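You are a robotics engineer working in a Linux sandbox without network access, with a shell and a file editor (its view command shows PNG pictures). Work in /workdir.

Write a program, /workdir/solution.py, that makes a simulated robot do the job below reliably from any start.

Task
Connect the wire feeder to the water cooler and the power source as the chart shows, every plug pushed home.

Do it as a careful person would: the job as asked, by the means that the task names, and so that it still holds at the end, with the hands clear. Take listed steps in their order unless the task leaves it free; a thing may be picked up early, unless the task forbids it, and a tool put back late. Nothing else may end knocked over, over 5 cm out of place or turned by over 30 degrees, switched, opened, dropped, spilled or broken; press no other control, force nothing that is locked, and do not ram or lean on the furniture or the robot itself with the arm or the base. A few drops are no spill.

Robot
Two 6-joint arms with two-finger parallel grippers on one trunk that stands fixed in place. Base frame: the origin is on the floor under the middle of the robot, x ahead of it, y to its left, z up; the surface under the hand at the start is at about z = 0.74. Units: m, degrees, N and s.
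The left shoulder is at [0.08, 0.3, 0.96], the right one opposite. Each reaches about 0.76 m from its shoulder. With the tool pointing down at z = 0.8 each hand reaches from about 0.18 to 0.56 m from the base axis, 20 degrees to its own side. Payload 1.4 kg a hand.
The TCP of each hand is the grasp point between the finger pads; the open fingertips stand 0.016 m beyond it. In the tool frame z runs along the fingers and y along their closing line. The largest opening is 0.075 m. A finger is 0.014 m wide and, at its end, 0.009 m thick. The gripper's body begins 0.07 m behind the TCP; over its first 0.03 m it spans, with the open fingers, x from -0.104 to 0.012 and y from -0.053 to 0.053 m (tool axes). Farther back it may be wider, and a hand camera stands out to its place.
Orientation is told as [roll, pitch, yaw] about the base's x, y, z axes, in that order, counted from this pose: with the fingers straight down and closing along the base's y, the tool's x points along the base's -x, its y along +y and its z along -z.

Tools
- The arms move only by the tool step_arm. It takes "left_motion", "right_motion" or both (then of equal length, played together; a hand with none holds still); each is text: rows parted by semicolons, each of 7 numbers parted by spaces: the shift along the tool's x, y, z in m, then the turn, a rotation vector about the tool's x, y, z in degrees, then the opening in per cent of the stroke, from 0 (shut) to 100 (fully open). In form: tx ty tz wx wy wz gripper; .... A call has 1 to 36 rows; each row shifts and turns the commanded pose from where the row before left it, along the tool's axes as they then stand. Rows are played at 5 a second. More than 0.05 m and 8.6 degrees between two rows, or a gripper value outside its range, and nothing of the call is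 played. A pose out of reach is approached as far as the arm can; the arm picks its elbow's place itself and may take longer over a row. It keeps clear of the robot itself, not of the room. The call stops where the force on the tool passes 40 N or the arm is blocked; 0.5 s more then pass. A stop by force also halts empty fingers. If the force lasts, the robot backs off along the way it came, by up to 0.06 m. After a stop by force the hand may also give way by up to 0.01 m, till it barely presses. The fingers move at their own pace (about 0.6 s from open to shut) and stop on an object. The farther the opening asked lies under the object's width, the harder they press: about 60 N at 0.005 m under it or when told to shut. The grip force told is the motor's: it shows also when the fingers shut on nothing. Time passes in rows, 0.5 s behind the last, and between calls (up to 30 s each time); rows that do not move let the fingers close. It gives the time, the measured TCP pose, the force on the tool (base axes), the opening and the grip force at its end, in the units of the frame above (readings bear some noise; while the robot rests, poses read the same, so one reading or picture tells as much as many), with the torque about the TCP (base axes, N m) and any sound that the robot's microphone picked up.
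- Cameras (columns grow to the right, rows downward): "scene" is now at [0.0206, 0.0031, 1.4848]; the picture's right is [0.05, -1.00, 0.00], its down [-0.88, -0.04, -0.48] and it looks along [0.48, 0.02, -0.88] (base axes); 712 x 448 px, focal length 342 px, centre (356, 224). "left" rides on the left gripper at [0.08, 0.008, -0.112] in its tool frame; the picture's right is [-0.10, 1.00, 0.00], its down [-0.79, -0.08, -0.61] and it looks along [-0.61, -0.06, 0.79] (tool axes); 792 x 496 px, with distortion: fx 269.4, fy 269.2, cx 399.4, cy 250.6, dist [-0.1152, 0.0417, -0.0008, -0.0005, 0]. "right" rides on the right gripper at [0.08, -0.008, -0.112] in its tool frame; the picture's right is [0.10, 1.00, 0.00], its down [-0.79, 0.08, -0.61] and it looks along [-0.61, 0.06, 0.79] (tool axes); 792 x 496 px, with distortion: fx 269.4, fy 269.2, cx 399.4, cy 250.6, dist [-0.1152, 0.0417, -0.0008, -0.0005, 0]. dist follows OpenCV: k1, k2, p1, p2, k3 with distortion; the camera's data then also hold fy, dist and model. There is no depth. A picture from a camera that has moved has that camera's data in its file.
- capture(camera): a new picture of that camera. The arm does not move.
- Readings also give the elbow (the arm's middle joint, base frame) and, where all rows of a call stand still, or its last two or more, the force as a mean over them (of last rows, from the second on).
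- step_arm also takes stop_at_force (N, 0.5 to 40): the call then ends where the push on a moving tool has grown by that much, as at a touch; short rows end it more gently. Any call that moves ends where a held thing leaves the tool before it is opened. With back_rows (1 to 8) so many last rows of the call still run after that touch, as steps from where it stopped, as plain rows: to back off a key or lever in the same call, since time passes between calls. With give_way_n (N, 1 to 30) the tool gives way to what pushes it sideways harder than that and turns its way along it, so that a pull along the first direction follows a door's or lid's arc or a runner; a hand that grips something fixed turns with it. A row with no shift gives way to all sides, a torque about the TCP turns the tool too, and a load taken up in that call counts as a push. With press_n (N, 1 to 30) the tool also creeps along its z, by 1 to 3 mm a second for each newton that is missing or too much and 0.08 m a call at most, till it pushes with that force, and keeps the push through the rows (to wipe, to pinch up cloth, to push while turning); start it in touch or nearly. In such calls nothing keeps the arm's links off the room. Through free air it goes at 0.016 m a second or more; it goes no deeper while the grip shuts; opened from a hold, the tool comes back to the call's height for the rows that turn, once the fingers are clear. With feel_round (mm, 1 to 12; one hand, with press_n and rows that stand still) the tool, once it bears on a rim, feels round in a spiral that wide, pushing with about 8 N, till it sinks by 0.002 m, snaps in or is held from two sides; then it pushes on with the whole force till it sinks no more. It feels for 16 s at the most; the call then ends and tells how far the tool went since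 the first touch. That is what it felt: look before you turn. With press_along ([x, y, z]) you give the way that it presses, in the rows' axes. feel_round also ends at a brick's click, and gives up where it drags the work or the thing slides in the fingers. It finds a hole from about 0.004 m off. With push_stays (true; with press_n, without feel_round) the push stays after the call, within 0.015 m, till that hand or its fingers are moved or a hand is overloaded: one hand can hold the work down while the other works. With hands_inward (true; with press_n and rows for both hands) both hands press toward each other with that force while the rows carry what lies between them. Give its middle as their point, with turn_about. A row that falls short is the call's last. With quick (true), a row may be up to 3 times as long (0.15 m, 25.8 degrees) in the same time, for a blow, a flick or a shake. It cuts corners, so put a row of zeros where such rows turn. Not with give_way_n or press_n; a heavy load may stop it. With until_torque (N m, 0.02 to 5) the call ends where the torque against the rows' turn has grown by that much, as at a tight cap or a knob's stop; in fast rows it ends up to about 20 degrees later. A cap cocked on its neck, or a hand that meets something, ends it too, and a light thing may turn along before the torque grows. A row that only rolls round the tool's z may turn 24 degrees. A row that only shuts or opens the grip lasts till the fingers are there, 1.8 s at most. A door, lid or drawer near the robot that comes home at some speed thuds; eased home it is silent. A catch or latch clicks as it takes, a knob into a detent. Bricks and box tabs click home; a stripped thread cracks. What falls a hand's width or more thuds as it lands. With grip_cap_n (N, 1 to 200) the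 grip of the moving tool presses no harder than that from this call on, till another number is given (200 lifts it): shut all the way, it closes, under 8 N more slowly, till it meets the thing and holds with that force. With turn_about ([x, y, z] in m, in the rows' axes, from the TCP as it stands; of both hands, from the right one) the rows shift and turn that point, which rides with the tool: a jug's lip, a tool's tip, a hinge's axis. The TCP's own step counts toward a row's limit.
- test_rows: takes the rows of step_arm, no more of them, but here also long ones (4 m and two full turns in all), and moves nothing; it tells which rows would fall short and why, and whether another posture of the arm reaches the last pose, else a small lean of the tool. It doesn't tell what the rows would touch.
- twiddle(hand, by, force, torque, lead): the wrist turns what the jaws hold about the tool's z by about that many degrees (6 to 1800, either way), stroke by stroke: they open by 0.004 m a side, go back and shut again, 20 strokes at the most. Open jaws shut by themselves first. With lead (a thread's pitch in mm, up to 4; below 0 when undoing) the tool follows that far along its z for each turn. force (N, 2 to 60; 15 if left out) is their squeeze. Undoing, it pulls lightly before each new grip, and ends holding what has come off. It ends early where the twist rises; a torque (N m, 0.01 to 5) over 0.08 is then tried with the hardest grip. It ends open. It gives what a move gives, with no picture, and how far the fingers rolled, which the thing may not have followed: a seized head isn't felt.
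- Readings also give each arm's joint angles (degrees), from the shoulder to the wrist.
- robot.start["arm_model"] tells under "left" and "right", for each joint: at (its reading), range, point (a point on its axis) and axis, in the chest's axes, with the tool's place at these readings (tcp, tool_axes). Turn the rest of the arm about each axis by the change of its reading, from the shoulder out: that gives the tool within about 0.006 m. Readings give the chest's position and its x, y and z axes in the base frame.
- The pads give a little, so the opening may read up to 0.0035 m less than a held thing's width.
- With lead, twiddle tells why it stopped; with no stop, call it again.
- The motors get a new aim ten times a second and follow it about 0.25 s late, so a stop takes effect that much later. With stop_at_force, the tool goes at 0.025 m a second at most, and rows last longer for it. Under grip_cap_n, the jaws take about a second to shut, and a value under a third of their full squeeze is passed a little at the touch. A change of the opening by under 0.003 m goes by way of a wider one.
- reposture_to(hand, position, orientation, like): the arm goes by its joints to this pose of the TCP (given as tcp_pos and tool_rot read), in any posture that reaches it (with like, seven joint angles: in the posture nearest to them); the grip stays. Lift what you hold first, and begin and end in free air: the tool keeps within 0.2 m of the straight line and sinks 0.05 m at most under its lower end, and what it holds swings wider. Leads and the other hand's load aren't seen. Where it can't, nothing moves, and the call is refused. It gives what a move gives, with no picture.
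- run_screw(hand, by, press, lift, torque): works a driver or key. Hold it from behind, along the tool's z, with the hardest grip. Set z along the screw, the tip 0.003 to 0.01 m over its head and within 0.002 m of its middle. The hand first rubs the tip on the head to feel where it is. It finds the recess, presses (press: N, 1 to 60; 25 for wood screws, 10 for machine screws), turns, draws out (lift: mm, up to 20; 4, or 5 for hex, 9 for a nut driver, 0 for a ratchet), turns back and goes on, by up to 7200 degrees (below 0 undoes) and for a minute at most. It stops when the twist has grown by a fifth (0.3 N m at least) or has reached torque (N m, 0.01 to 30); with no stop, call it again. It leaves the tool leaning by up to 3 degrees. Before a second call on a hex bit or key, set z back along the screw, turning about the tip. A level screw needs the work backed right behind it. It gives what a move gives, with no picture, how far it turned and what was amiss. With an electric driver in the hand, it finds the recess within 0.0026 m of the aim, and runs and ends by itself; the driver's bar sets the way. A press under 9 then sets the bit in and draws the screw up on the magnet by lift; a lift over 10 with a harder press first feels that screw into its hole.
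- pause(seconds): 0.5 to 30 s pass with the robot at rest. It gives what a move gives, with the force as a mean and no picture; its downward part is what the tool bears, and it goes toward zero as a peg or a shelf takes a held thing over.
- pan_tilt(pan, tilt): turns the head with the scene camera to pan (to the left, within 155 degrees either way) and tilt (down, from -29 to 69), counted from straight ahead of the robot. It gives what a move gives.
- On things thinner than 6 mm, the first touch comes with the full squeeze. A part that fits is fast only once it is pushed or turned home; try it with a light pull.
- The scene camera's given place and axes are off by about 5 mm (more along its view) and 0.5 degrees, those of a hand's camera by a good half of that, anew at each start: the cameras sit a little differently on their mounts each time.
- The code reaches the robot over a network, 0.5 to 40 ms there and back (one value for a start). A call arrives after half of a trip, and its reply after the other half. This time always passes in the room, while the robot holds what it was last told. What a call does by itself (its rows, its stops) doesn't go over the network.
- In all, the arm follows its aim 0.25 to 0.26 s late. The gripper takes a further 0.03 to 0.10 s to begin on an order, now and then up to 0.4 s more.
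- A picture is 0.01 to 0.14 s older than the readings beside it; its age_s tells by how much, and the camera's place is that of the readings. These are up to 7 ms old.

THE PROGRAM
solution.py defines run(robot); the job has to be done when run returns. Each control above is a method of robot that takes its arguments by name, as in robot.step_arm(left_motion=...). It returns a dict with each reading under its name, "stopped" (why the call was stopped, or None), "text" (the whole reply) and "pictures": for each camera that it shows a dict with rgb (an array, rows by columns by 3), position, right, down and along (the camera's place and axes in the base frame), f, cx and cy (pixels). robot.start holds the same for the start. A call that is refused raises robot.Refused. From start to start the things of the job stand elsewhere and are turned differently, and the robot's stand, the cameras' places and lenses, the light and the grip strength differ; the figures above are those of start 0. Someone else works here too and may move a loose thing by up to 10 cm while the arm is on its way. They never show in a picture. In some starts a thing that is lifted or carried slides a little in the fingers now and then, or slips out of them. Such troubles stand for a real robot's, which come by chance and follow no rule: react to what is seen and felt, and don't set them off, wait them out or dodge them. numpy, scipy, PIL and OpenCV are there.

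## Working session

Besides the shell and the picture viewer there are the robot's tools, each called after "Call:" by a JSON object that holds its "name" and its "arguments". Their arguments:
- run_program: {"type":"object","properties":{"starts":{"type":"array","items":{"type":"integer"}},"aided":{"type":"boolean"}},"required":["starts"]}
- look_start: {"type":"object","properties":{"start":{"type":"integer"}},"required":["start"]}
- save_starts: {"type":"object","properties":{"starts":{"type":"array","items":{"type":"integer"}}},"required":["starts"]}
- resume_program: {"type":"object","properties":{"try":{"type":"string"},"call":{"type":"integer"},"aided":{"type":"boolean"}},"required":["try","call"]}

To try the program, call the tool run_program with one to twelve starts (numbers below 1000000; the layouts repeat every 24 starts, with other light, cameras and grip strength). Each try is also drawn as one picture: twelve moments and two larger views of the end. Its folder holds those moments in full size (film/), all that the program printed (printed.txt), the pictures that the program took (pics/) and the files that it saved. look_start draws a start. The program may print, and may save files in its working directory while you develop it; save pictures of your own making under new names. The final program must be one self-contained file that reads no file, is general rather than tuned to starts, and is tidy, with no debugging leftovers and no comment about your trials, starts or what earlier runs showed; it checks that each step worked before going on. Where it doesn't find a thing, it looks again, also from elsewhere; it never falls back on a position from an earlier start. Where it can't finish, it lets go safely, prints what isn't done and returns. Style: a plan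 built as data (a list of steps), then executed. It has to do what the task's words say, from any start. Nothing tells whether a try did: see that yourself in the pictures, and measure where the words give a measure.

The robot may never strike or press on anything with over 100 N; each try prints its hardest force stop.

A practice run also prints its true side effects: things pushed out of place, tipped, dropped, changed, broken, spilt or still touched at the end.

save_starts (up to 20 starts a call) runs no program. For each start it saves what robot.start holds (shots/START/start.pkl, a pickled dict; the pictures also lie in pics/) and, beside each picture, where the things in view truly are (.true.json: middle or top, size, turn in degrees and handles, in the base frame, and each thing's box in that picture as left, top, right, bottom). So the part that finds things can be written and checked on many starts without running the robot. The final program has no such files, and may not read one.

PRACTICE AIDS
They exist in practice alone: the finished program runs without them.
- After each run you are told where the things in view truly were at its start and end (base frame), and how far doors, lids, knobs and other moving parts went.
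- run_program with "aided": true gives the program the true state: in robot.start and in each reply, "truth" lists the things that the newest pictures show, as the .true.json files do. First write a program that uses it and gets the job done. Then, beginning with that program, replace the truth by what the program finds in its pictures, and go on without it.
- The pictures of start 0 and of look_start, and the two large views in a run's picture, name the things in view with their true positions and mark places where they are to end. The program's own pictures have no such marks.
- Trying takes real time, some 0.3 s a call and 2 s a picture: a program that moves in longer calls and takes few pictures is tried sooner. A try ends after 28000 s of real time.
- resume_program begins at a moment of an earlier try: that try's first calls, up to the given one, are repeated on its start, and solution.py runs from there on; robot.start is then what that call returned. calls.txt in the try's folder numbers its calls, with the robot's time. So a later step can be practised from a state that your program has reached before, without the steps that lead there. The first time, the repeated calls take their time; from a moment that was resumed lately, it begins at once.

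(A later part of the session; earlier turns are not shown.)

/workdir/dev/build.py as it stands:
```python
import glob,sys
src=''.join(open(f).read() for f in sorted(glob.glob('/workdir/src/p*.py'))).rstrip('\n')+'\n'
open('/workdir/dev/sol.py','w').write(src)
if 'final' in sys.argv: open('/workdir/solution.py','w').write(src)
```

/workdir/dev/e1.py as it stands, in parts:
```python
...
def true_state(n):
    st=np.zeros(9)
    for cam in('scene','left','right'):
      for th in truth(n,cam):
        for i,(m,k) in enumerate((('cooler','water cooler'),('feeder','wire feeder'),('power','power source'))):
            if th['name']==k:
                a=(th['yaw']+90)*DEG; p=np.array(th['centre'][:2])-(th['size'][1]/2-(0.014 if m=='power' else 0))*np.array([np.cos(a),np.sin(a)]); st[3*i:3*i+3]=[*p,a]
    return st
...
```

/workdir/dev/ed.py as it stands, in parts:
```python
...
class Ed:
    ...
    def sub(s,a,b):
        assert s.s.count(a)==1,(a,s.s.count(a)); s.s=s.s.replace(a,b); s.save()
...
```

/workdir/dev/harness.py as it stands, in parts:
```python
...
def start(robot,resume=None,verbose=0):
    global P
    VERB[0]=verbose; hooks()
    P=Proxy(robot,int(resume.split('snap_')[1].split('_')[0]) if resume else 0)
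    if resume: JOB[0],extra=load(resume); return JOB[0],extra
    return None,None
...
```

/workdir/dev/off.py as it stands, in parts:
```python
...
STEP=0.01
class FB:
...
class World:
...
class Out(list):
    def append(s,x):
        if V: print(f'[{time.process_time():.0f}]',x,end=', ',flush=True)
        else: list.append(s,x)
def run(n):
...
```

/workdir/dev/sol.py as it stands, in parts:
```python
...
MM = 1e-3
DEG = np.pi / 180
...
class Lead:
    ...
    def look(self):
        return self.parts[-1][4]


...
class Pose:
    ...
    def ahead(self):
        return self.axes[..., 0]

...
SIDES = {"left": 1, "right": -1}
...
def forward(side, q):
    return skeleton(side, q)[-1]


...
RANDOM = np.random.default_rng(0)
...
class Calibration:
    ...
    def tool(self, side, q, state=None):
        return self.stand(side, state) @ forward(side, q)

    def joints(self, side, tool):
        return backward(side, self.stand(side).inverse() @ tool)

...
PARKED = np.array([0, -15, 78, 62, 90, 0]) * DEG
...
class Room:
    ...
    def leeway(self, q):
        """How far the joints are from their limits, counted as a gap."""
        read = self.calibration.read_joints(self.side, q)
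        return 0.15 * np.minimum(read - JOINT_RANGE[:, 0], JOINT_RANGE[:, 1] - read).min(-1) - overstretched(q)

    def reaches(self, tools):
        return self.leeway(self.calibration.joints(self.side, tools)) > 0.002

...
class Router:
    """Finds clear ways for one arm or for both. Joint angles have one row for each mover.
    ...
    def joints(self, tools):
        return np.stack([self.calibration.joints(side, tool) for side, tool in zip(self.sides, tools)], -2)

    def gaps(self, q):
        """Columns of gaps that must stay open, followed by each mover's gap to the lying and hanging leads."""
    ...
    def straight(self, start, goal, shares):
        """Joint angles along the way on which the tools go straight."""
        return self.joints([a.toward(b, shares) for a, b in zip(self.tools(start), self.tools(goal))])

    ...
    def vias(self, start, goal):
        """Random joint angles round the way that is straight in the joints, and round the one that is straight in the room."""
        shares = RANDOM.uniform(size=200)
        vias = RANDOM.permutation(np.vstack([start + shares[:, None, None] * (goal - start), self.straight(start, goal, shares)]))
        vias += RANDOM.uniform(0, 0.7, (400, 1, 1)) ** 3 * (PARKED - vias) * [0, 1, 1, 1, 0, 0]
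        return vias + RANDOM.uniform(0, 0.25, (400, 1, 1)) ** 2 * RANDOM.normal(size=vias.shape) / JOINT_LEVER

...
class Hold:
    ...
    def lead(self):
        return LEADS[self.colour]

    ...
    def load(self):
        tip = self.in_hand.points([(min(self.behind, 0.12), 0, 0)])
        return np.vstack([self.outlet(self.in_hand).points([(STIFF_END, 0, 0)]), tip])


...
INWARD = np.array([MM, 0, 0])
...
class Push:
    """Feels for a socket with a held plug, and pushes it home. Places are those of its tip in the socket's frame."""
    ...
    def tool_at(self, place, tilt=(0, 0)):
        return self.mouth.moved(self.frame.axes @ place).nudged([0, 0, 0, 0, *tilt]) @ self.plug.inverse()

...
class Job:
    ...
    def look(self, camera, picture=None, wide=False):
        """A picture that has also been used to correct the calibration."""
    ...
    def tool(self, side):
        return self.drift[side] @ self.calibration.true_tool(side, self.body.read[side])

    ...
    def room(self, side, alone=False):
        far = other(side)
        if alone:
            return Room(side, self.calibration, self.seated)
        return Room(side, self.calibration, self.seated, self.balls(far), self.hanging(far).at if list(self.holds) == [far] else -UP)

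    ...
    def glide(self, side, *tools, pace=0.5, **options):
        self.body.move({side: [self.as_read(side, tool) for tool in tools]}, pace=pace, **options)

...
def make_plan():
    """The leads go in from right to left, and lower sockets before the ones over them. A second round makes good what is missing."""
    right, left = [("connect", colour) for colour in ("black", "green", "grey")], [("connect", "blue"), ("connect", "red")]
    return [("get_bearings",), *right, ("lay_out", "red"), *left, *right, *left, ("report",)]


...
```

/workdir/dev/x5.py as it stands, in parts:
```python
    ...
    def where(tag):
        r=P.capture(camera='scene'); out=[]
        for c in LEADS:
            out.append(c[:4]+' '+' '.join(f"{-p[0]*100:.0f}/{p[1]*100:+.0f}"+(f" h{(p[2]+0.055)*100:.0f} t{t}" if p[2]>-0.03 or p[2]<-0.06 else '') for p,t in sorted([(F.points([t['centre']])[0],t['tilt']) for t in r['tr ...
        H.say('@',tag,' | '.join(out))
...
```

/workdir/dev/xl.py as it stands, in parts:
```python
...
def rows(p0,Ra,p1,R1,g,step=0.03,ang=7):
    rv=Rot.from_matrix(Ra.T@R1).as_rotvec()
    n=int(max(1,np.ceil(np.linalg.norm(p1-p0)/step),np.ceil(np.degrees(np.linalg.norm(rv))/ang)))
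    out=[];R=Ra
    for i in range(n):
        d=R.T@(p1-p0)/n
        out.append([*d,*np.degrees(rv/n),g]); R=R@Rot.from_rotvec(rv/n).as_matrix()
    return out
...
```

```bash
cd /workdir; cat src/p4_leads.py; cat dev/off.py; cat dev/a1.py; cat dev/f.sh; cat dev/sm.py; cat dev/stub.py
```

```text
# ------------------------------------------------------------------------------ plugs and cables

SPINE_STEP = 0.012
PLUG_MATCH = 0.25


def parts_met(lead, plugs, origin, rays):
    """For each plug pose (at its tip, x ahead) and each ray, the part that it meets first, or -1."""
    start = apply(np.swapaxes(plugs.axes, -1, -2), origin - plugs.at).astype(np.float32)
    ox, oy, oz = start.T[..., None]
    dx, dy, dz = np.moveaxis((np.swapaxes(plugs.axes, -1, -2) @ rays.T).astype(np.float32), 1, 0)
    square = dy * dy + dz * dz
    closest = -(oy * dy + oz * dz) / square
    miss = (oy * dz - oz * dy) ** 2 / square
    nearest, met = np.full(dx.shape, np.inf, np.float32), np.full(dx.shape, -1)
    for index, (front, back, first, last, _) in enumerate(lead.parts):
        half = np.sqrt(np.maximum((((first + last) / 2 * MM) ** 2 - miss) / square, 0))
        a, b = (-front * MM - ox) / dx, (-back * MM - ox) / dx
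        enter = np.maximum(closest - half, np.minimum(a, b))
        hit = (enter < np.minimum(closest + half, np.maximum(a, b))) & (enter < nearest)
        nearest, met = np.where(hit, enter, nearest), np.where(hit, index, met)
    return met


def fit_plug(sights, lead, pose_at, spread, firmness=0.0, rounds=8):
    """Fits a plug's shape, posed by pose_at(x), to pictures. Returns its pose and a match from -1 to 1."""
    guess = pose_at(np.zeros((1, len(spread))))[0]
    matchers = [sight.matcher(lead, guess, 2 * spread[1] + 0.002) for sight in sights]

    def match(x):
        return np.mean([matcher(pose_at(x)) for matcher in matchers], 0)

    best, _ = climb(lambda x: match(x) - firmness * np.square(x / spread).sum(1), np.zeros(len(spread)), spread,
                    rounds=rounds, keep=5, brood=14)
    return pose_at(best[None])[0], float(match(best[None])[0])


def fit_hanging(sights, lead, guess, doubt):
    """The same for a plug in the air, whose place is known but for so much doubt."""
    middle = level(lead.length / 2, 0, 0, 0)

    def pose_at(x):
        return (guess @ middle.inverse()).nudged(np.insert(x, 3, 0, axis=1)) @ middle

    def score(x):
        return sum(sight.resembles(lead, pose_at(x)) for sight in sights) - np.square(x[:, :3] / doubt) @ [4, 1, 1]

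    across = np.arange(-doubt, doubt, 0.004)
    starts = grid(across[::3] / 2, across, across, [0], [0])
    rough, _ = climb(score, starts, [0.003, 0.003, 0.003, 2 * DEG, 2 * DEG], rounds=5)
    return fit_plug(sights, lead, lambda x: pose_at(rough + x), np.array([0.004, 0.003, 0.004, 4 * DEG, 4 * DEG]), 0.002, 12)


def plug_probes(lead):
    """(behind the tip, to the side, toward the camera, weight) of test points on and round a plug, by look."""
    probes = {part[4]: [] for part in lead.parts}
    for front, back, first, last, look in lead.parts:
        radius, body = (first + last) / 2 * MM, first * MM > 0.9 * lead.radius and look == lead.look
        for behind in np.linspace(front + 3, back - 3, 4 if body else 2) * MM:
            probes[look].append((behind, 0, radius, 1 if body else 1.5))
            for way in (-1, 1):
                if body:
                    probes[look].append((behind, way * 0.65 * radius, 0.75 * radius, 1))
                    probes[look].append((behind, way * (radius + 0.004), 0, -0.5))
                elif look == lead.look or front == 0:
                    probes[lead.look].append((behind, way * (radius + 0.005), 0, -0.5))
    probes[lead.look].append((-0.006, 0, 0, -1))
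    return {look: np.array(points) for look, points in probes.items()}


@dataclass
class Sighting:
    """One end of a lead: poses along it from the plug's tip backward, and which of them were seen."""
    plug: Pose
    match: float
    spine: Pose
    behind: np.ndarray
    shown: np.ndarray
    bench: "Bench" = field(repr=False)

    @property
    def credit(self):
        """The match, less something where no cable shows right behind the plug."""
        return self.match - 0.3 * (1 - self.shown[self.behind > 0.085][:8].mean())


class Sight:
    """What one picture shows where it is not hidden."""

    def __init__(self, view, hidden=0):
        self.view = view
        self.evidence = view.evidence((view.robot | hidden) > 0, 0.5)

    def shows(self, look, points):
        """From -1 to 1: whether these points have that look; 0 where they cannot be seen."""
        uv, inside = self.view.project(points)
        return 2 * sample(self.evidence[look], uv) * inside

    def spill(self, look, points):
        """From 0 to 1: whether that look, or one like it, goes on at these points beside a lead."""
        return sample(self.view.looks["neutral" if look in ("dark", "light") else look], self.view.project(points)[0])

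    def resembles(self, lead, plugs):
        """A quick and rough measure of how much there seems to be a plug at these poses."""
        aside = unit(np.cross(plugs.ahead, self.view.pose.at - plugs.at))
        frames = Pose(plugs.at, np.stack([-plugs.ahead, aside, np.cross(aside, plugs.ahead)], -1))
        return sum(self.shows(look, frames.points(at[:, :3])) @ at[:, 3] for look, at in plug_probes(lead).items())

    def matcher(self, lead, guess, slack):
        """A function that tells from -1 to 1 how well plugs at poses near the guess match the picture."""
        view, room = self.view, lead.radius + slack
        near = np.zeros(view.robot.shape, np.uint8)
        fill_hull(near, view.project(guess.points(grid((-lead.length - 0.016, 0.008), (-room, room), (-room, room))))[0])
        rows, columns = np.nonzero(near)
        if len(rows) < 20:
            return lambda plugs: np.zeros(len(plugs.at))
        pick = RANDOM.integers(len(rows), size=2500)
        uv = np.column_stack([columns[pick], rows[pick]]) + RANDOM.uniform(-0.5, 0.5, (len(pick), 2))
        rays = view.rays_at(uv)
        gains = np.array([sample(self.evidence[part[4]], uv) for part in lead.parts] + [np.zeros(len(uv))])
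        area = max(1, (parts_met(lead, guess[None], view.pose.at, rays) >= 0).sum())
        return lambda plugs: 2 * gains[parts_met(lead, plugs, view.pose.at, rays), np.arange(len(uv))].sum(1) / area


class Bench(Sight):
    """What one picture shows of the bench top."""

    def __init__(self, view, calibration, seated=()):
        rays = view.rays(2)
        reach = (TABLE + 0.015 - view.pose.at[2]) / np.minimum(rays[..., 2], -1e-3)
        cooler = calibration.panel("cooler")
        zones = Box(cooler, (-0.40, -0.98, -0.1), (-0.02, WALL, 0.1)), Box(cooler, (-0.1, -0.76, -0.1), (0.16, WALL, 0.1))
        hidden = np.all([zone.distance(view.pose.at + rays * reach[..., None]) > 0 for zone in zones], 0)
        for box in calibration.boxes(seated):
            hidden |= box.hit_by(view.pose.at, rays) < reach
        super().__init__(view, view.enlarged(hidden))
        self.found = {}

    def spots(self, look, height, radius, count):
        """Places on the bench, the thickest patches of that look first."""
        rows, columns = np.nonzero(self.evidence[look] > 0.1)
        if len(rows) == 0:
            return np.zeros((0, 3))
        pick = RANDOM.permutation(len(rows))[:20000]
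        rays = self.view.rays_at(np.column_stack([columns[pick], rows[pick]]))
        points = self.view.pose.at + rays * ((height - self.view.pose.at[2]) / np.minimum(rays[:, 2:], -1e-3))
        points = points[np.unique(np.rint(points / 0.005), axis=0, return_index=True)[1]]
        ring = spin(2, np.arange(8) * np.pi / 4)[..., 0]
        inner, outer = (self.shows(look, points[:, None] + k * radius * ring).mean(1) for k in (0.7, 3))
        return points[np.argsort(0.6 * outer - inner)[:count]]

    def plugs(self, lead):
        """The plugs of this lead that lie in view, as (pose, match), the best first."""
        height = TABLE + lead.radius
        middle = np.array([-next(part[0] + part[1] for part in lead.parts if part[4] == lead.look) / 2 * MM, 0, 0])

        def pose_at(x):
            return level(x[:, 0], x[:, 1], height, x[:, 2]) @ Pose(-middle, np.eye(3))

        def score(x):
            return self.resembles(lead, pose_at(x))

        spots = self.spots(lead.look, height, lead.radius, 300)
        starts = np.array([(x, y, heading) for x, y, _ in spots for heading in np.arange(20) * np.pi / 10])
        marks = score(starts) if len(starts) else np.zeros(0)
        found = []
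        while len(found) < 3 and (marks > 0).any():
            close = np.linalg.norm(starts[:, :2] - starts[np.argmax(marks), :2], axis=1) < 0.03
            x, _ = climb(score, starts[close], [0.003, 0.003, 6 * DEG], rounds=5)
            marks[close | (np.linalg.norm(starts[:, :2] - x[:2], axis=1) < 0.03)] = -1
            plug, match = fit_plug([self], lead, lambda d: pose_at(x + d), np.array([0.002, 0.002, 3 * DEG]), 0.001)
            flanks = grid(-lead.length * np.array([0.1, 0.4, 0.7, 1]), np.array([-1, 1]) * (lead.radius + 0.01), [0])
            found.append((plug, match - self.spill(lead.look, plug.points(flanks)).mean()))
        found.sort(key=lambda plug: -plug[1])
        middles = [plug.points([middle])[0] for plug, _ in found]
        return [found[i] for i in range(len(found))
                if all(np.linalg.norm(middles[i] - better) > 0.035 for better in middles[:i])]

    def trace(self, lead, start, length):
        """Follows a cable along the x of the start pose. Returns poses along it and how well each shows."""
        height, side = TABLE + lead.cable_radius, lead.cable_radius + 0.007
        paths = np.array([[[start.at[0], start.at[1], start.heading, 0, 0]]])
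        marks = np.zeros(1)
        bends = np.arange(-4, 5) * 5 * DEG
        for _ in range(round(length / SPINE_STEP)):
            parent, bend = np.repeat(np.arange(len(paths)), len(bends)), np.tile(bends, len(paths))
            x, y, heading, last_bend, _ = paths[parent, -1].T
            heading = heading + bend
            step = level(x + SPINE_STEP * np.cos(heading), y + SPINE_STEP * np.sin(heading), height, heading)
            shown = self.shows(lead.look, step.points([(-0.006, 0, 0), (0, 0.002, 0), (0, -0.002, 0)])).mean(1)
            spill = self.spill(lead.look, step.points([(0, side, 0), (0, -side, 0)])).max(1)
            shown = np.where(shown > 0, shown * (1 - 0.9 * spill), np.maximum(shown, -0.5))
            marks = marks[parent] + shown - 2 * bend ** 2 - 2 * (bend - last_bend) ** 2
            paths = np.concatenate([paths[parent], np.column_stack([step.at[:, :2], heading, bend, shown])[:, None]], 1)
            order = np.argsort(-marks)
            cells = np.rint(paths[order, -1, :3] / [0.003, 0.003, 8 * DEG])
            keep = order[np.sort(np.unique(cells, axis=0, return_index=True)[1])[:120]]
            paths, marks = paths[keep], marks[keep]
        x, y, heading, _, shown = paths[0, 1:].T
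        return level(x, y, height, heading), shown

    def sighting(self, lead, plug, match):
        """A plug in view with the cable behind it."""
        rear = plug @ level(-lead.length, 0, 0, np.pi)
        cable, shown = self.trace(lead, rear, CABLE_LENGTH)
        on_plug = np.arange(lead.pin + 0.014, lead.length - 0.004, 0.008)
        spine = level(*np.vstack([plug.at - on_plug[:, None] * plug.ahead, cable.at]).T,
                      np.r_[np.full(len(on_plug), plug.heading), cable.heading + np.pi])
        behind = np.r_[on_plug, lead.length + SPINE_STEP * np.arange(1, len(shown) + 1)]
        return Sighting(plug, match, spine, behind, np.r_[np.ones(len(on_plug)), shown] > 0.3, self)

    def ends(self, lead):
        """The sightings of this lead's plugs, the most credible first."""
        if lead.look not in self.found:
            ends = [self.sighting(lead, plug, match) for plug, match in self.plugs(lead) if match > PLUG_MATCH]
            self.found[lead.look] = sorted((end for end in ends if end.credit > PLUG_MATCH - 0.1), key=lambda end: -end.credit)
        return list(self.found[lead.look])

    def lost_ends(self, lead):
        """Where a cable in view passes out of sight, each taken as an end with its plug just beyond."""
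        spots = self.spots(lead.look, TABLE + lead.cable_radius, lead.cable_radius, 300)
        if len(spots) < 10:
            return []
        index, heading = grid(np.arange(len(spots)), np.arange(18) * np.pi / 18).T
        seeds = level(*spots[index.astype(int)].T, heading)
        shown = self.shows(lead.look, seeds.points(grid(np.arange(-0.03, 0.031, 0.006), (-0.011, 0, 0.011), [0])))
        seed = seeds[np.argmax(shown.reshape(len(index), -1, 3).mean(1) @ [-0.5, 1, -0.5])]
        ends = []
        for way in (0, np.pi):
            cable, shown = self.trace(lead, seed @ level(0, 0, 0, way), CABLE_LENGTH)
            last = np.argmax(np.cumsum(shown - 0.15))
            end = self.sighting(lead, cable[last] @ level(lead.length + 0.01, 0, 0, 0), 0.0)
            end.shown &= end.behind > lead.length
            if end.shown.sum() > 6:
                ends.append(end)
        return ends

    def plug_near(self, lead, plug):
        """The plug that lies about where it is expected, and its match."""
        middle = level(lead.length / 2, 0, 0, 0)
        return fit_plug([self], lead, lambda x: plug @ middle.inverse() @ level(x[:, 0], x[:, 1], 0, x[:, 2]) @ middle,
                        np.array([0.006, 0.006, 4 * DEG]), 0.01)

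    def cable_near(self, lead, pose):
        """The stretch of cable that lies nearest to where it is expected, and how well it shows."""
        along = np.linspace(-0.025, 0.025, 9)

        def pose_at(x):
            return pose @ level(0, x[:, 0], 0, x[:, 1])

        def score(x):
            stretch = pose_at(x)
            on = self.shows(lead.look, stretch.points(grid(along, np.array([-0.7, 0, 0.7]) * lead.cable_radius, [0])))
            beside = self.spill(lead.look, stretch.points(grid(along, np.array([-2, 2]) * lead.cable_radius, [0])))
            return on.mean(1) - beside.mean(1) - 4 * np.abs(x[:, 0])

        x, shown = climb(score, grid(np.arange(-0.03, 0.031, 0.002), np.arange(-24, 25, 8) * DEG), [0.001, 3 * DEG], 4)
        return pose_at(x[None])[0], shown

    def clutter(self, lead, poses, places):
        """From 0 to 1: how much of other leads lies at these places (ahead, aside) about the poses."""
        points = poses.points(np.concatenate([places, np.zeros_like(places[..., :1])], -1))
        points[..., 2] = TABLE + 0.006
        looks = {other.look for other in LEADS.values()} - {lead.look}
        return np.minimum(3 * np.max([self.shows(look, points) for look in looks], 0).clip(0).mean(-1), 1)


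"""offline: the whole job with ideal arms and a follow-the-leader rope. off.py [-v] starts"""
import sys; sys.path.insert(0,'/workdir/dev')
from e1 import *
import sol, harness as H, pickle, time, re
V='-v' in sys.argv; HO='-h' in sys.argv
STEP=0.01
class FB:
    def __init__(s,W): s.W=W; s.im={}; s.found={}
    def plugs(s,lead):
        c=[k for k in LEADS if LEADS[k] is lead][0]; return [(s.W.plug(c,e),0.7) for e in (0,1) if (c,e) not in s.W.fixed]
    def sighting(s,lead,plug,match):
        c=[k for k in LEADS if LEADS[k] is lead][0]; r=s.W.rope[c]
        if np.linalg.norm(r[0]-plug.at[:2])>0.01: r=r[::-1]
        on=np.arange(lead.pin+0.014,lead.length-0.004,0.008); behind=np.r_[on,lead.length+SPINE_STEP*np.arange(1,37)]
        S=np.arange(len(r))*STEP; f=lambda b:np.stack([np.interp(b,S,r[:,0]),np.interp(b,S,r[:,1])],-1)
        p=f(behind); d=f(behind-0.01)-f(behind+0.01)
        p[:len(on)]=plug.at[:2]-on[:,None]*plug.ahead[:2]; d[:len(on)]=plug.ahead[:2]
        return Sighting(plug,match,level(p[:,0],p[:,1],TABLE+np.where(behind<lead.length,lead.radius,lead.cable_radius),np.arctan2(d[:,1],d[:,0])),behind,np.ones(len(behind),bool),s)
    def lost_ends(s,lead): return []
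    def shows(s,look,points):
        if look not in s.im:
            im=-np.ones((1000,1000),np.float32)
            for c in LEADS:
                if LEADS[c].look==look: cv2.polylines(im,[np.rint(s.W.rope[c]*500+[200,500]).astype(np.int32)],False,1.0,5)
            s.im[look]=im
        return sample(s.im[look],points[...,:2]*500+[200,500])
    clutter=Bench.clutter; ends=Bench.ends
class World:
    def __init__(s,n,job):
        T={}
        for cam in('scene','left','right'):
            for t in truth(n,cam): T[(t['name'],tuple(np.round(t.get('centre',[0]),2)))]=t
        F=job.calibration.panel('feeder'); s.rope={}; s.fixed={}
        for c,l in LEADS.items():
            ps=sorted([np.array(k[1][:2]) for k in T if k[0]==c+' plug'],key=lambda p:-p@F.axes[:2,1])
            if len(ps)<2: ps=[ps[0]+0.52*F.axes[:2,1],ps[0]]
            m=(ps[0]+ps[-1])/2; d=unit(ps[-1]-ps[0]); N=round((CABLE_LENGTH+2*l.length)/STEP)+1
            s.rope[c]=m+(np.arange(N)-(N-1)/2)[:,None]*STEP*d
    def fine(s,c): r=s.rope[c]; return np.vstack([r,(r[1:]+r[:-1])/2])
    def plug(s,c,e):
        r=s.rope[c][::1-2*e]; d=r[0]-r[6]; return level(*r[0],TABLE+LEADS[c].radius,np.arctan2(d[1],d[0]))
    def drag(s,c,e,spine,behind):
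        r=s.rope[c][::1-2*e]; k=max(round(behind/STEP)+3,9)
        r[:k]=spine.at[:2]+(behind-np.arange(k)*STEP)[:,None]*unit(spine.ahead[:2])
        if (c,1-e) in s.fixed:
            a,b=r[k-1].copy(),r[-9].copy(); ta=unit(r[k-1]-r[k-2]); tb=unit(r[-8]-r[-9]); t=np.linspace(0,1,len(r)-9-k+2)[:,None]; L=len(t)*STEP*1.1
            r[k-1:-8]=(2*t**3-3*t**2+1)*a+(t**3-2*t**2+t)*L*ta+(3*t**2-2*t**3)*b+(t**3-t**2)*L*tb
        else:
            for i in range(k,len(r)): r[i]=r[i-1]+STEP*unit(unit(r[i]-r[i-1])+0.15*unit(r[i-1]-r[i-2]))
class Out(list):
    def append(s,x):
        if V: print(f'[{time.process_time():.0f}]',x,end=', ',flush=True)
        else: list.append(s,x)
def run(n):
    class R: Refused=Exception
    r=R(); r.start=pickle.load(open(f'/workdir/shots/{n}/start.pkl','rb')); job=Job(r); H.JOB[0]=job; job.arms=list(SIDES)
    job.look('scene',r.start['pictures']['scene']); st=true_state(n); job.calibration.state[:9]=np.where(st!=0,st,job.calibration.state[:9]); W=World(n,job); out=Out(); B=job.body; rows=[0]
    for s in SIDES: B.read[s]=forward(s,PARKED)
    def end(h):
        if not hasattr(h.sighting,'e'): h.sighting.e=int(np.linalg.norm(W.rope[h.colour][0]-h.sighting.plug.at[:2])>0.02)
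        return h.sighting.e
    def play(paths,**k):
        for poses in zip(*paths.values()):
            rows[0]+=1
            for s,p in zip(paths,poses):
                a=B.read[s]
                for t in (0.33,0.66,1):
                    B.read[s]=B.aim[s]=a.toward(p,t); h=job.holds.get(s)
                    W.fixed={**{(c,int(own_side(c,m)=='right')):1 for c,m in job.seated},**{(x.colour,end(x)):1 for x in job.holds.values()}}
                    if h: W.drag(h.colour,end(h),job.tool(s)@h.in_hand,h.behind)
    B.play=play; cur=[None]
    def grip(s,o): B.grip[s]=o; B.opening[s]=o or 2*cur[0].radius-0.002
    B.set_grip=grip
    job.look=lambda *a,**k:None
    def bench(cam):
        W.fixed={**{(c,int(own_side(c,m)=='right')):1 for c,m in job.seated},**{(x.colour,end(x)):1 for x in job.holds.values()}}; return FB(W)
    job.bench=bench
    def aim(h): end(h); cur[0]=h; out.append(H.hs(h).split(' match')[0] if V else H.hs(h)[:2]); return h
    job.aim_again=aim
    def push(p): job.glide(p.side,p.tool_at(job.holds[p.side].lead.pin*INWARD/MM)); out.append('IN')
    Push.run=push
    go=job.go
    def go2(goals,**k):
        if V and set(goals)&set(job.holds): out.append('>'+' '.join(H.ts(s,t) for s,t in goals.items()))
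        go(goals)
    job.go=go2
    pd=job.put_down
    def pd2(h):
        if V: out.append('down%s(%.0f|%.0f)'%(h.side[0].upper(),job.place_for(h).merit*1e3,job.place_for(h,True).merit*1e3) if h.machine else 'down')
        pd(h)
    job.put_down=pd2
    ds=job.draw_out
    def ds2(h):
        out.append('hoist'); ds(h)
        if 1:
            sp=job.tool(h.side)@h.in_hand; spot=landing_spot(job.room(h.side),h,job.tool(h.side)); r=W.rope[h.colour][::1-2*end(h)]
            r[:]=sp.at[:2]+(h.behind-np.arange(len(r))*STEP)[:,None]*spot.ahead[:2]
    job.draw_out=ds2
    sol.MOVES=12; sol.print=lambda *a:out.append('!!'+a[0][-14:])
    t=time.process_time()
    for a,*d in make_plan()[1:7]:
        if a!='uncover': out.append(('\n  ' if V else '| ')+d[0])
        getattr(job,a)(*d)
    print(n,len(job.seated),f'{time.process_time()-t:.0f}s rows {rows[0]}',(', ' if V else ' ').join(out),flush=True)
for n in sys.argv[1:]:
    if n[0]!='-': run(int(n))
import sys; sys.path.insert(0,'/workdir/dev')
from e1 import *
import pickle
def mk(n):
    class R: Refused=Exception
    r=R(); r.start=pickle.load(open(f'/workdir/shots/{n}/start.pkl','rb')); job=Job(r); job.arms=list(SIDES)
    job.look('scene',r.start['pictures']['scene'])
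    for s in SIDES: job.body.read[s]=forward(s,PARKED)
    return job
if __name__=='__main__':
  for n in (0,4):
    job=mk(n); C=job.calibration; print(n,'front',C.front.at,C.front.heading/DEG,'parked',job.tool('left').at)
    lead=LEADS['blue']; room=job.room('right',alone=True)
    az=np.arange(-180,180,15)*DEG
    print('taker right: azimuth of the side that the hand comes from'); print('            ',' '.join('%4d'%round(a/DEG) for a in az))
    for x,y,h in [(0.3,0,0.15),(0.36,0,0.15),(0.36,-0.1,0.15),(0.36,0.1,0.15),(0.36,0,0.25),(0.3,-0.1,0.2),(0.3,-0.2,0.2)]:
        plug=level(x,y,TABLE+h,az)@Pose(np.zeros(3),spin(1,np.pi/2))
        tool=plug@nominal_plug(lead).inverse(); back=tool.moved(0.08*plug.axes[...,2])
        g=np.minimum(room.clearance_at(tool,0.05),room.clearance_at(back,0.05))
        print('%.2f %+.1f %.2f'%(x,y,h),' '.join('%4d'%(v*1e3) if v>0 else '   .' for v in g))
sed -E 's/\[[0-9]+\] //g; s/ r0//g; s/ h7//g; s/ s(53|50|62) l4.//g'
"""compact log: sm.py run [from_call [to_call]]"""
import sys,re,glob
C='-c' in sys.argv; A=[a for a in sys.argv if a!='-c']
for d in sorted(glob.glob('/workdir/runs/'+A[1])):
    lo=int(A[2]) if len(A)>2 else 0; hi=int(A[3]) if len(A)>3 else 1e9
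    print('#####',d.split('/')[-1],end=''); 
    for l in open(d+'/log.txt'):
        m=re.match(r'\[(\d+) (\d+)s\] (.*)',l)
        if not m:
            if 'sol.py' in l or 'Error' in l: print('\n',l.rstrip()[-60:],end='')
            continue
        n,t,s=int(m[1]),m[2],m[3].strip()
        if not lo<=n<=hi: continue
        if s.startswith('=='): w=s.split(); print(f'\n{w[1]} {t}s:',end='')
        elif s.startswith('hold'): print(f' [{n}]',re.sub(r' match| l4[678]| s(53|50|62)\b| r0| l0','',s[5:].split(' T(')[0]),end='')
        elif s.startswith('BLIND'): print(' blind',end='')
        elif s.startswith('nohold'): print(f' [{n}] NOHOLD',end='')
        elif s.startswith('draw'): print(' draw',end='')
        elif s.startswith('hoist'): print(' HOIST',end='')
        elif s.startswith('down'): print(' down',end='')
        elif s.startswith('carry') and C: print(' >'+s[6:],end='')
        elif s.startswith('shut'):
            z=float(re.search(r'tool err \[([^\]]*)\]',s)[1].split()[2])
            if z>3.5: print(f' high{z:.0f}',end='')
        elif s.startswith('!!'): print(' !!',s.split(': ',1)[-1].replace('the force on the tool passed its limit at','').replace('a move was stopped in','')[:48].split('(the')[0]+';',end='')
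        elif s.startswith('push'): w=s.split(); print(f' push{w[1]}{n}'+(f' roll{w[3]}' if w[3]!='0' else ''),end='')
        elif s.startswith('tips'): print(f' x{s.count("[")}',end='')
        elif s.startswith('| heard'): print(' '+s[9:].upper().replace('SNAP','ok'),end='')
        elif s.startswith('| stopped') and ('touch' in s or 'grown' in s or 'push' in s): print(' touch',end='')
        elif 'out of reach' in s: print(' SHORT',end='')
    print()
import sys; sys.path.insert(0,'/workdir/dev')
import harness
def run(robot): harness.run(robot,1,3000)
```

```bash
cd /workdir; python3 - <<'E'
s=open('dev/off.py').read()
i=s.index('def run(n):')
s=s[:i]+'''def run(n):
    class R: Refused=Exception
    r=R(); r.start=pickle.load(open(f'/workdir/shots/{n}/start.pkl','rb')); job=Job(r); H.JOB[0]=job; job.arms=list(SIDES)
    job.look('scene',r.start['pictures']['scene']); st=true_state(n); job.calibration.state[:9]=np.where(st!=0,st,job.calibration.state[:9]); W=World(n,job); out=Out(); B=job.body; rows=[0]
    for s in SIDES: B.read[s]=forward(s,PARKED)
    def play(paths,**k):
        for poses in zip(*paths.values()):
            rows[0]+=1
            for s,p in zip(paths,poses): B.read[s]=B.aim[s]=p
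    B.play=play; cur=[None]
    def grip(s,o): B.grip[s]=o; B.opening[s]=o or 2*cur[0].radius-0.002
    B.set_grip=grip
    co=job.close_on
    def close(h,p): cur[0]=h; co(h,p); W.rope[h.colour]=W.rope[h.colour]*0+[2,2]+np.arange(len(W.rope[h.colour]))[:,None]*[0.01,0]
    job.close_on=close
    job.look=lambda *a,**k:None; job.view=lambda *a:None; sol.Sight=lambda v:None
    sol.fit_hanging=lambda sights,lead,plug,doubt:(plug,0.7)
    job.bench=lambda cam:FB(W)
    def aim(h): out.append(H.hs(h).split(' match')[0] if V else H.hs(h)[:2]); return h
    job.aim_again=aim
    def push(p): job.glide(p.side,p.tool_at(job.holds[p.side].lead.pin*INWARD/MM)); out.append('IN')
    Push.run=push
    go=job.go
    def go2(goals,**k):
        r0=rows[0]; t=time.process_time()
        try: go(goals)
        finally:
            if V and set(goals)&set(job.holds): out.append('>'+' '.join(H.ts(s,t) for s,t in goals.items())+f' #{rows[0]-r0}')
    job.go=go2
    pd=job.put_down
    def pd2(h):
        out.append('down'); pd(h); sp=job.tool(h.side)@h.in_hand; r=W.rope[h.colour]
        r[:]=sp.at[:2]+(h.behind-np.arange(len(r))*STEP)[:,None]*sp.ahead[:2]
    job.put_down=pd2
    for name in ('hoist','let_go','take_hanging'):
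        def mk(name,f):
            def g(h): out.append(name[:4]); f(h)
            return g
        setattr(job,name,mk(name,getattr(job,name)))
    sol.MOVES=8; sol.print=lambda *a:out.append('!!'+a[0][-30:])
    t=time.process_time()
    for a,*d in make_plan()[1:7]:
        out.append(('\\n  ' if V else '| ')+d[0])
        getattr(job,a)(*d)
    print(n,len(job.seated),f'{time.process_time()-t:.0f}s rows {rows[0]}',(', ' if V else ' ').join(out),flush=True)
for n in sys.argv[1:]:
    if n[0]!='-': run(int(n))
'''
open('dev/off.py','w').write(s)
E
python3 dev/build.py; timeout 550 python3 dev/off.py -v 2 2>&1 | sh dev/f.sh | cut -c1-1200
```

```text
  black, L~f 20/+27@87 s34 flip l0 m2, hois, >L 24/+3@-1490 dip-60 r150 #37, take, let_, >L 17/+33@76 h43 dip-20 r-45 R 17/-6@-44 h43 dip-40 r75 #39, >R 14/+13@-14 h68 dip-75 L 20/+14@166 h19 dip75 r75 #16, take, >R 17/-6@-44 h43 dip-40 r75 L 17/+30@46 h42 dip-20 r-30 #19, >L 9/-11@-0 h6 r-15 R 21/-46@-79 #16, IN, >R 9/-34@-9 h6 r35 #11, IN, 
  green, R~p 11/-40@-89 s28 l0 m3, hois, >R 21/-51@-119 h59 dip-40 r75 #13, >R 19/+14@-119 h67 dip-75 #17, take, let_, >R 18/-7@-89 h43 dip-40 r75 L 18/+29@31 h42 dip-40 r-75 #20, >L 14/+7@16 h64 dip-75 R 19/+3@-119 h19 dip60 r-45 #0, !!Setback: there is no clear way, let_, >R 18/-7@-89 h43 dip-40 r75 L 18/+29@31 h42 dip-40 r-75 #0, >L 14/+7@16 h64 dip-75 R 19/+3@-119 h19 dip60 r-45 #0, !!Setback: there is no clear way, let_, >R 18/-7@-89 h43 dip-40 r75 L 18/+29@31 h42 dip-40 r-75 #0, >L 14/+7@16 h64 dip-75 R 19/+3@-119 h19 dip60 r-45 #0, !!Setback: there is no clear way, let_, >R 18/-7@-89 h43 dip-40 r75 L 18/+29@31 h42 dip-40 r-75 #0, >L 14/+7@16 h64 dip-75 R 19/+3@-119 h19 dip60 r-45 #0, !!Setback: there is no clear way, let_, >R 18/-7@-89 h43 dip-40 r75 L 18/+29@31 h42 dip-40 r-75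 #0, >L 18/+6@-14 h64 dip-75 R 23/+3@-119 h19 dip60 r-45 #0, !!Setback: there is no clear way, let_, >R 18/-7@-89 h43 dip-40 r75 L 18/+29@31 h42 dip-40 r-75 #0, >L 14/+7@16 h64 dip-75 R 19/+3@-119 h19 dip60 r-45 #23, take, let_, >L 18/+29@31 h42 dip-40 r-75 R 18/-5@-44 h42 dip-40 r60 #0, !!Setback: there is no clear way, let_, >L 18/+29@31 h42 dip-40 r-75 R 18/-5@-44 h42 dip-40 r60 #0, !!Setback: there
  grey, L~f 18/+13@91 s28 flip l0 m3, hois, >L 11/+12@31 h65 dip-40 r-135 #28, take, let_, >L 18/+32@91 h43 dip-20 r-60 R 17/-6@-44 h42 dip-40 r60 #22, >R 13/+15@-14 h65 dip-60 L 21/+18@151 h19 dip75 r60 #18, take, >R 17/-6@-44 h42 dip-40 r60 L 18/+29@31 h42 dip-40 r-75 #21, >L 8/-5@0 h12 R 21/-38@-79 #18, IN, >R 7/-28@-9 h12 #10, IN, 
  red, L~c 12/+37@85 s28 l0 m3, hois, >L 20/+8@166 h67 dip-75 r105 #27, down, >L 20/+44@81 #27, 
  blue, L~c 2/+42@89 s28 l-20 m2, hois, >L 24/+8@166 h66 dip-60 r120 #31, take, let_, >L 18/+31@91 h43 dip-40 r-75 R 18/-5@-44 h42 dip-40 r60 #23, >R 10/+15@-14 h64 dip-60 L 17/+23@106 h21 dip45 r30 #17, take, >R 18/-5@-44 h42 dip-40 r60 L 18/+29@31 h42 dip-40 r-75 #21, >R 8/+11@-0 h6 L 23/+42@71 #16, IN, >L 8/+29@2 h6 #10, IN, 
  red, L~c 20/+45@81 s28 l0 m3, hois, >L 22/+43@91 h61 dip-60 r-105 #15, >L 24/+7@166 h67 dip-75 r120 #13, take, let_, >L 18/+31@91 h43 dip-40 r-105 R 18/-5@-44 h42 dip-40 r60 #22, >R 14/+16@-14 h64 dip-75 L 19/+20@121 h19 dip60 r45 #24, take, >R 18/-5@-44 h42 dip-40 r60 L 18/+29@31 h42 dip-40 r-75 #21, >R 8/+6@0 h12 L 20/+36@61 #18, IN, >L 8/+21@2 h6 #10, IN, 2 8 184s rows 1144 
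```

```bash
cd /workdir; cat > dev/r1.py <<'E'
"""offline: collect failing routes"""
import sys; sys.path.insert(0,'/workdir/dev')
argv=sys.argv[1:]; sys.argv=sys.argv[:1]
import off, sol, pickle
from sol import *
np.set_printoptions(precision=3,suppress=True,linewidth=200)
o=Router.route; CASES=[]
def route(r,a,b):
    try: return o(r,a,b)
    except Setback:
        CASES.append((r,a,b)); pickle.dump(CASES,open('/workdir/dev/cases.pkl','wb'))
        print('FAIL',r.sides); print(a/DEG); print(b/DEG)
        line=r.straight(a,b,np.linspace(0,1,13)); print(np.c_[r.gaps(line),line.reshape(13,-1)/DEG].round(3)); raise SystemExit
Router.route=route
for n in argv: off.run(int(n))
E
timeout 550 python3 dev/r1.py 2
```

```text
FAIL ['left', 'right']
[[ 30.775 -64.605 161.35  -26.183 105.602  46.561]
 [-54.874 -43.235 119.183  41.108  27.981 -73.141]]
[[ 72.066  14.93   78.014 -70.012 145.426 -58.308]
 [ -8.399  24.128 125.004  58.074 156.916 -83.918]]
[[  0.024   0.27    0.041   0.289   0.186   0.051   0.298   0.339  30.775 -64.605 161.35  -26.183 105.602  46.561 -54.874 -43.235 119.183  41.108  27.981 -73.141]
 [ -0.002   0.283   0.043   0.273   0.16    0.081   0.311   0.332  41.212 -58.084 157.048 -30.632 116.955  37.82  -49.929 -39.579 114.82   51.895  38.917 -85.546]
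 [ -0.032   0.298   0.044   0.258   0.139   0.105   0.325   0.326  49.09  -51.119 152.56  -36.14  125.645  29.076 -43.594 -37.16  113.08   56.433  51.675 -91.765]
 [ -0.041   0.314   0.046   0.239   0.121   0.123   0.339   0.316  54.961 -44.082 147.74  -41.996 132.18   20.228 -36.576 -35.    112.878  58.367  65.101 -95.05 ]
 [ -0.027   0.312   0.047   0.222   0.104   0.134   0.353   0.293  59.357 -37.145 142.501 -47.812 137.054  11.231 -29.625 -32.535 113.736  59.135  78.381 -96.819]
 [ -0.007   0.31    0.048   0.207   0.09    0.137   0.368   0.271  62.682 -30.368 136.783 -53.347 140.641   2.091 -23.349 -29.45  115.383  59.269  90.962 -97.707]
 [  0.016   0.309   0.05    0.195   0.077   0.134   0.382   0.25   65.225 -23.76  130.534 -58.415 143.208  -7.132 -18.094 -25.546 117.594  58.936 102.578 -98.006]
 [  0.04    0.309   0.052   0.186   0.069   0.123   0.397   0.231  67.187 -17.302 123.703 -62.841 144.947 -16.343 -13.977 -20.66  120.128  58.184 113.207 -97.835]
 [  0.054   0.309   0.054   0.181   0.067   0.107   0.412   0.214  68.711 -10.957 116.238 -66.459 146.002 -25.42  -10.968 -14.631 122.696  57.081 122.975 -97.197]
 [  0.049   0.311   0.055   0.167   0.077   0.085   0.428   0.185  69.896  -4.67  108.076 -69.117 146.487 -34.242  -8.981  -7.291 124.948  55.806 132.068 -95.987]
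 [  0.045   0.312   0.056   0.151   0.098   0.06    0.444   0.15   70.816   1.642  99.124 -70.686 146.5   -42.706  -7.928   1.512 126.466  54.783 140.672 -93.934]
 [  0.044   0.313   0.053   0.137   0.131   0.03    0.46    0.115  71.526   8.105  89.214 -71.041 146.123 -50.74   -7.745  11.91  126.728  54.901 148.938 -90.42 ]
 [  0.047   0.316   0.036   0.125   0.128  -0.003   0.477   0.085  72.066  14.93   78.014 -70.012 145.426 -58.308  -8.399  24.128 125.004  58.074 156.916 -83.918]]
```

```bash
cd /workdir; python3 - <<'E'
import cv2,numpy as np,glob
ims=[cv2.resize(cv2.imread(glob.glob(f'shots/{n}/pics/*scene.png')[0]),(475,299)) for n in (0,1,2,3,5,7,9,12,14,17,20,22)]
cv2.imwrite('dev/g.png',np.vstack([np.hstack(ims[i:i+3]) for i in range(0,12,3)]))
E
grep -n "WALL" src/*.py; sed -n 1,80p src/p3_calib.py
```

```text
src/p1_model.py:23:WALL = 0.32  # from the middle of the cooler to the bench's left end
src/p4_leads.py:132:        zones = Box(cooler, (-0.40, -0.98, -0.1), (-0.02, WALL, 0.1)), Box(cooler, (-0.1, -0.76, -0.1), (0.16, WALL, 0.1))
src/p5_motion.py:111:                     Box(calibration.panel("cooler"), (-0.5, WALL + 0.02, -1), (1, 1, 1))]
src/p6_holds.py:107:    return (calibration.front.inverse() @ calibration.panel("cooler")).at[1] + WALL
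# ------------------------------------------------------------------------------ machines and calibration


def panel_edges(design):
    """The dark-to-bright edges on a front panel, as pairs of points in the panel's frame."""
    def circle(u, v, radius, count):
        angle = 2 * np.pi * (np.arange(count)[:, None] + [0, 0.01]) / count
        return on_panel(np.stack([u + radius * np.cos(angle), v + radius * np.sin(angle)], -1))

    def line(*corners):
        return outline(on_panel(corners), 8 * MM)

    across, low, high = design.screws
    edges = [circle(u, v, RING_RADIUS / MM, 24) for u, v in design.sockets.values()]
    edges += [circle(u, v, 3.3, 8) for u in (-across, across) for v in (low, high)]
    edges += [line((a, c), (b, c), (b, d), (a, d), (a, c)) for a, b, c, d in design.prints]
    a, b, c, _ = design.band
    edges.append(line((a, c), (b, c)))
    if design.paint:
        edges.append(line((a, c), (b, c), (b, -39), (a, -39), (a, c))[round((b - a) / 8):])
    return np.vstack(edges)


def panel_probes(design, from_above):
    """Points on a machine, in its panel's frame, by the look that they have."""
    probes = {look: [] for look in ("blue", "red", "green", "ink", "paper")}
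    for colour, place in design.sockets.items():
        if colour != "grey":
            probes[colour if colour != "black" else "ink"] += list(on_panel(place + grid((-9, 9), (-9, 9))))
    a, b, c, d = design.band
    probes["ink"] += list(on_panel(grid(np.linspace(a + 6, b - 6, 6), [c + 3, d - 3])))
    probes["paper"] += list(on_panel(grid(np.linspace(a + 15, b - 15, 5), [-29])))
    probes["paper"] += list(on_panel(grid([a + 8, b - 8], [30, 70])))
    if from_above and design.paint:
        half = design.width / 2 - 0.02
        probes[design.paint] += list(grid((0.02, 0.08, 0.14), (-half, half), [design.top - SOCKET_ROW]))
    return {look: np.array(points) for look, points in probes.items() if points}


EDGES = {name: panel_edges(design) for name, design in MACHINES.items()}


def machine_match(view, name, evidence, panels):
    """How much the picture looks like a machine with its panel at these poses in the camera's frame."""
    total = 0
    for look, points in panel_probes(MACHINES[name], view.camera == "scene").items():
        uv, inside = view.pixels(panels.points(points))
        total = total + (sample(evidence[look], uv) * inside).sum(-1)
    return total


class Calibration:
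    """A Kalman filter for the machines' places and for the errors of the cameras and the joints.

    An arm's errors are those of its six joints, and that of its hand's place in the first posture.
    """

    SLOTS = {"cooler": slice(0, 3), "feeder": slice(3, 6), "power": slice(6, 9), "scene": slice(9, 15),
             "left": slice(15, 24), "right": slice(24, 33)}
    MACHINE_SPREAD = [0.02, 0.02, 5 * DEG]
    SCENE_SPREAD = [0.004, 0.004, 0.008, 0.6 * DEG, 0.6 * DEG, 0.6 * DEG]
    ARM_SAG = [0, 0.5 * DEG, 0.7 * DEG, 0, 0, 0, 0.001, 0, -0.002]
    ARM_SPREAD = [0.5 * DEG, 0.5 * DEG, 0.6 * DEG, 3 * DEG, 2 * DEG, 3.5 * DEG, 0.003, 0.003, 0.003]
    ARM_TILT = spin(1, -0.9 * DEG)
    PICTURE_SPREAD = [0.0012] * 3 + [0.35 * DEG] * 3
    MOUNT_SPREAD = np.array([0.003, 0.003, 0.005, 0.2 * DEG, 0.2 * DEG, 0.2 * DEG])

    def __init__(self, first_tools, mounts):
        self.first_tool = dict(first_tools)
        self.first_joints = {side: backward(side, tool) for side, tool in first_tools.items()}
        self.told_mount, self.mount = dict(mounts), dict(mounts)
        self.state = np.r_[np.zeros(15), self.ARM_SAG * 2]
        self.covariance = np.diag(np.square(self.MACHINE_SPREAD * 3 + self.SCENE_SPREAD + self.ARM_SPREAD * 2))

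    def panel(self, name, state=None):
        x, y, heading = (self.state if state is None else state)[self.SLOTS[name]]
        return level(x, y, SOCKET_ROW, heading)

    @property
    def front(self):
```

View /workdir/dev/g.png

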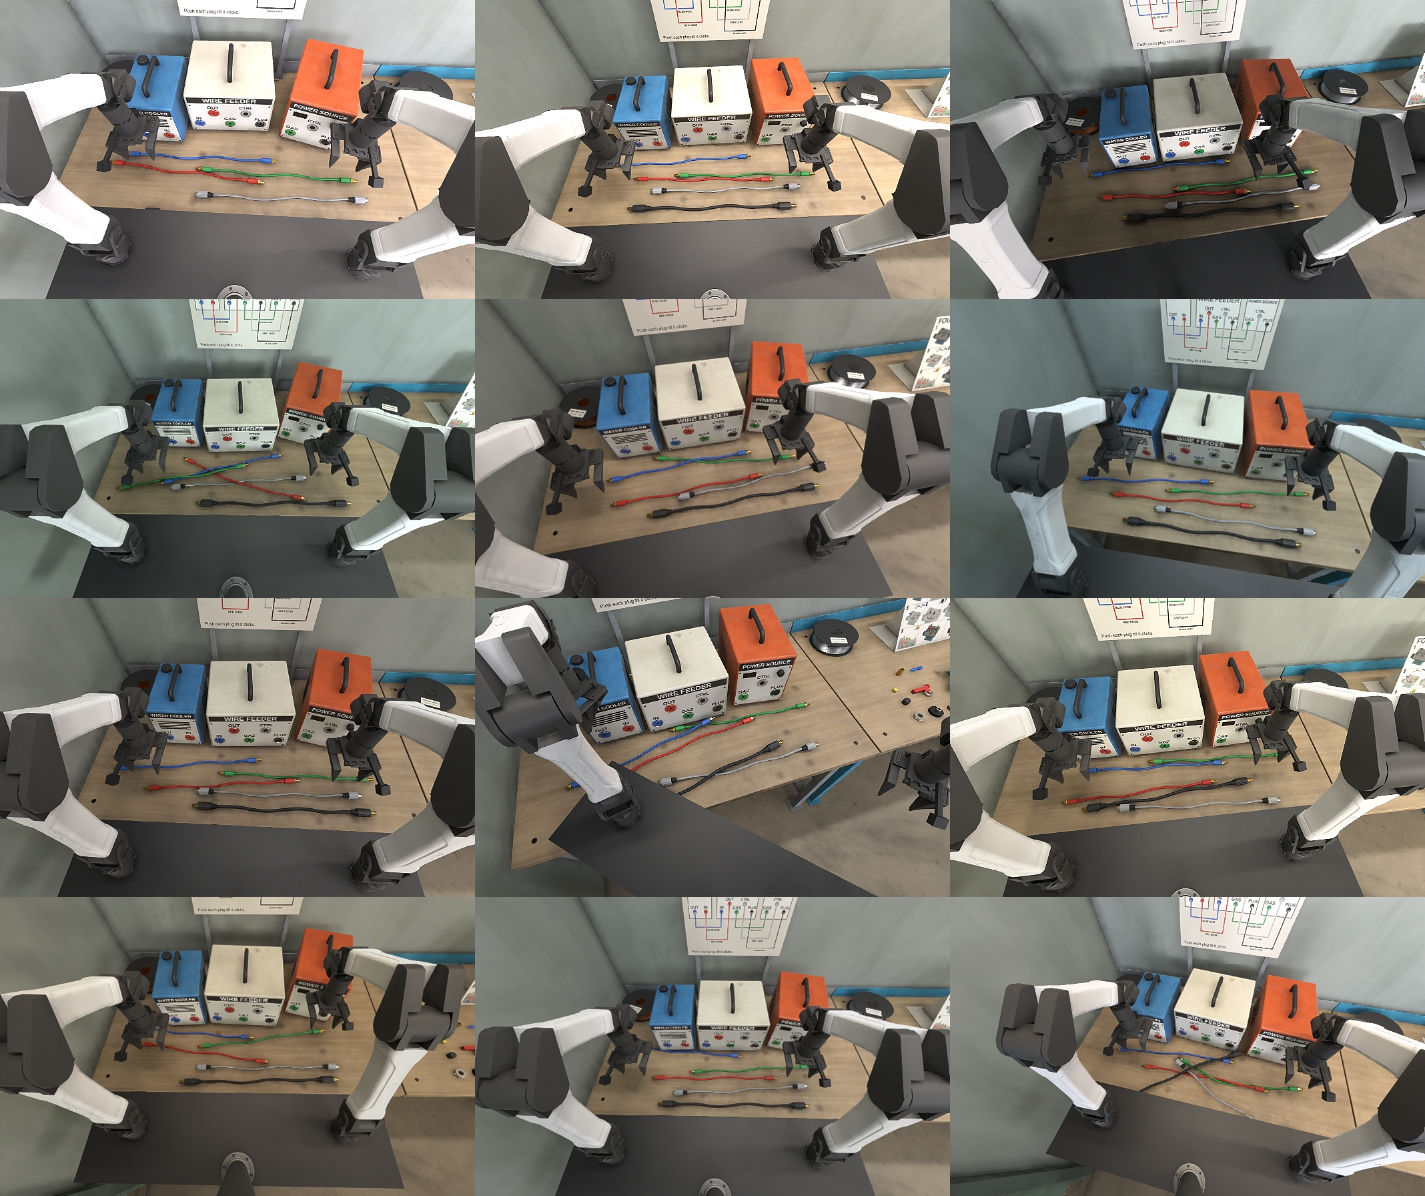

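```bash
cd /workdir; python3 - <<'E'
import sys; sys.path.insert(0,'dev')
from ed import Ed
e=Ed('p6')
e.sub("""    merit = merit + np.minimum(room.leeway(room.calibration.joints(room.side, tools)), 0.04) - ~room.reaches(tools)
""","""    q = room.calibration.joints(room.side, tools)
    merit = merit + np.minimum(room.leeway(q), 0.04) - ~room.reaches(tools) - 0.03 * (-15 * DEG - q[:, 1]).clip(0)
""")
e=Ed('p5')
e.sub("""        vias += RANDOM.uniform(0, 0.7,""","""        vias[::2, -1] = RANDOM.permutation(vias[::2, -1])
        vias += RANDOM.uniform(0, 0.7,""")
E
cat dev/ed.py; python3 dev/build.py
cat > solution.py <<'E'
import sys; sys.path.insert(0,'/workdir/dev')
import harness, sol
def run(robot):
    sol.make_plan=lambda:[("get_bearings",),("connect","black"),("connect","green")]
    sol.MOVES=9
    harness.run(robot,1,1300)
E
```

```text
import glob
class Ed:
    def __init__(s,p): s.p=p if '/' in p else glob.glob(f'/workdir/src/{p}_*.py')[0]; s.s=open(s.p).read()
    def sub(s,a,b):
        assert s.s.count(a)==1,(a,s.s.count(a)); s.s=s.s.replace(a,b); s.save()
    def cut(s,a,b,new):
        i=s.s.index(a); j=s.s.index(b,i) if b else len(s.s); s.s=s.s[:i]+new+s.s[j:]; s.save()
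    def save(s): open(s.p,'w').write(s.s)
```

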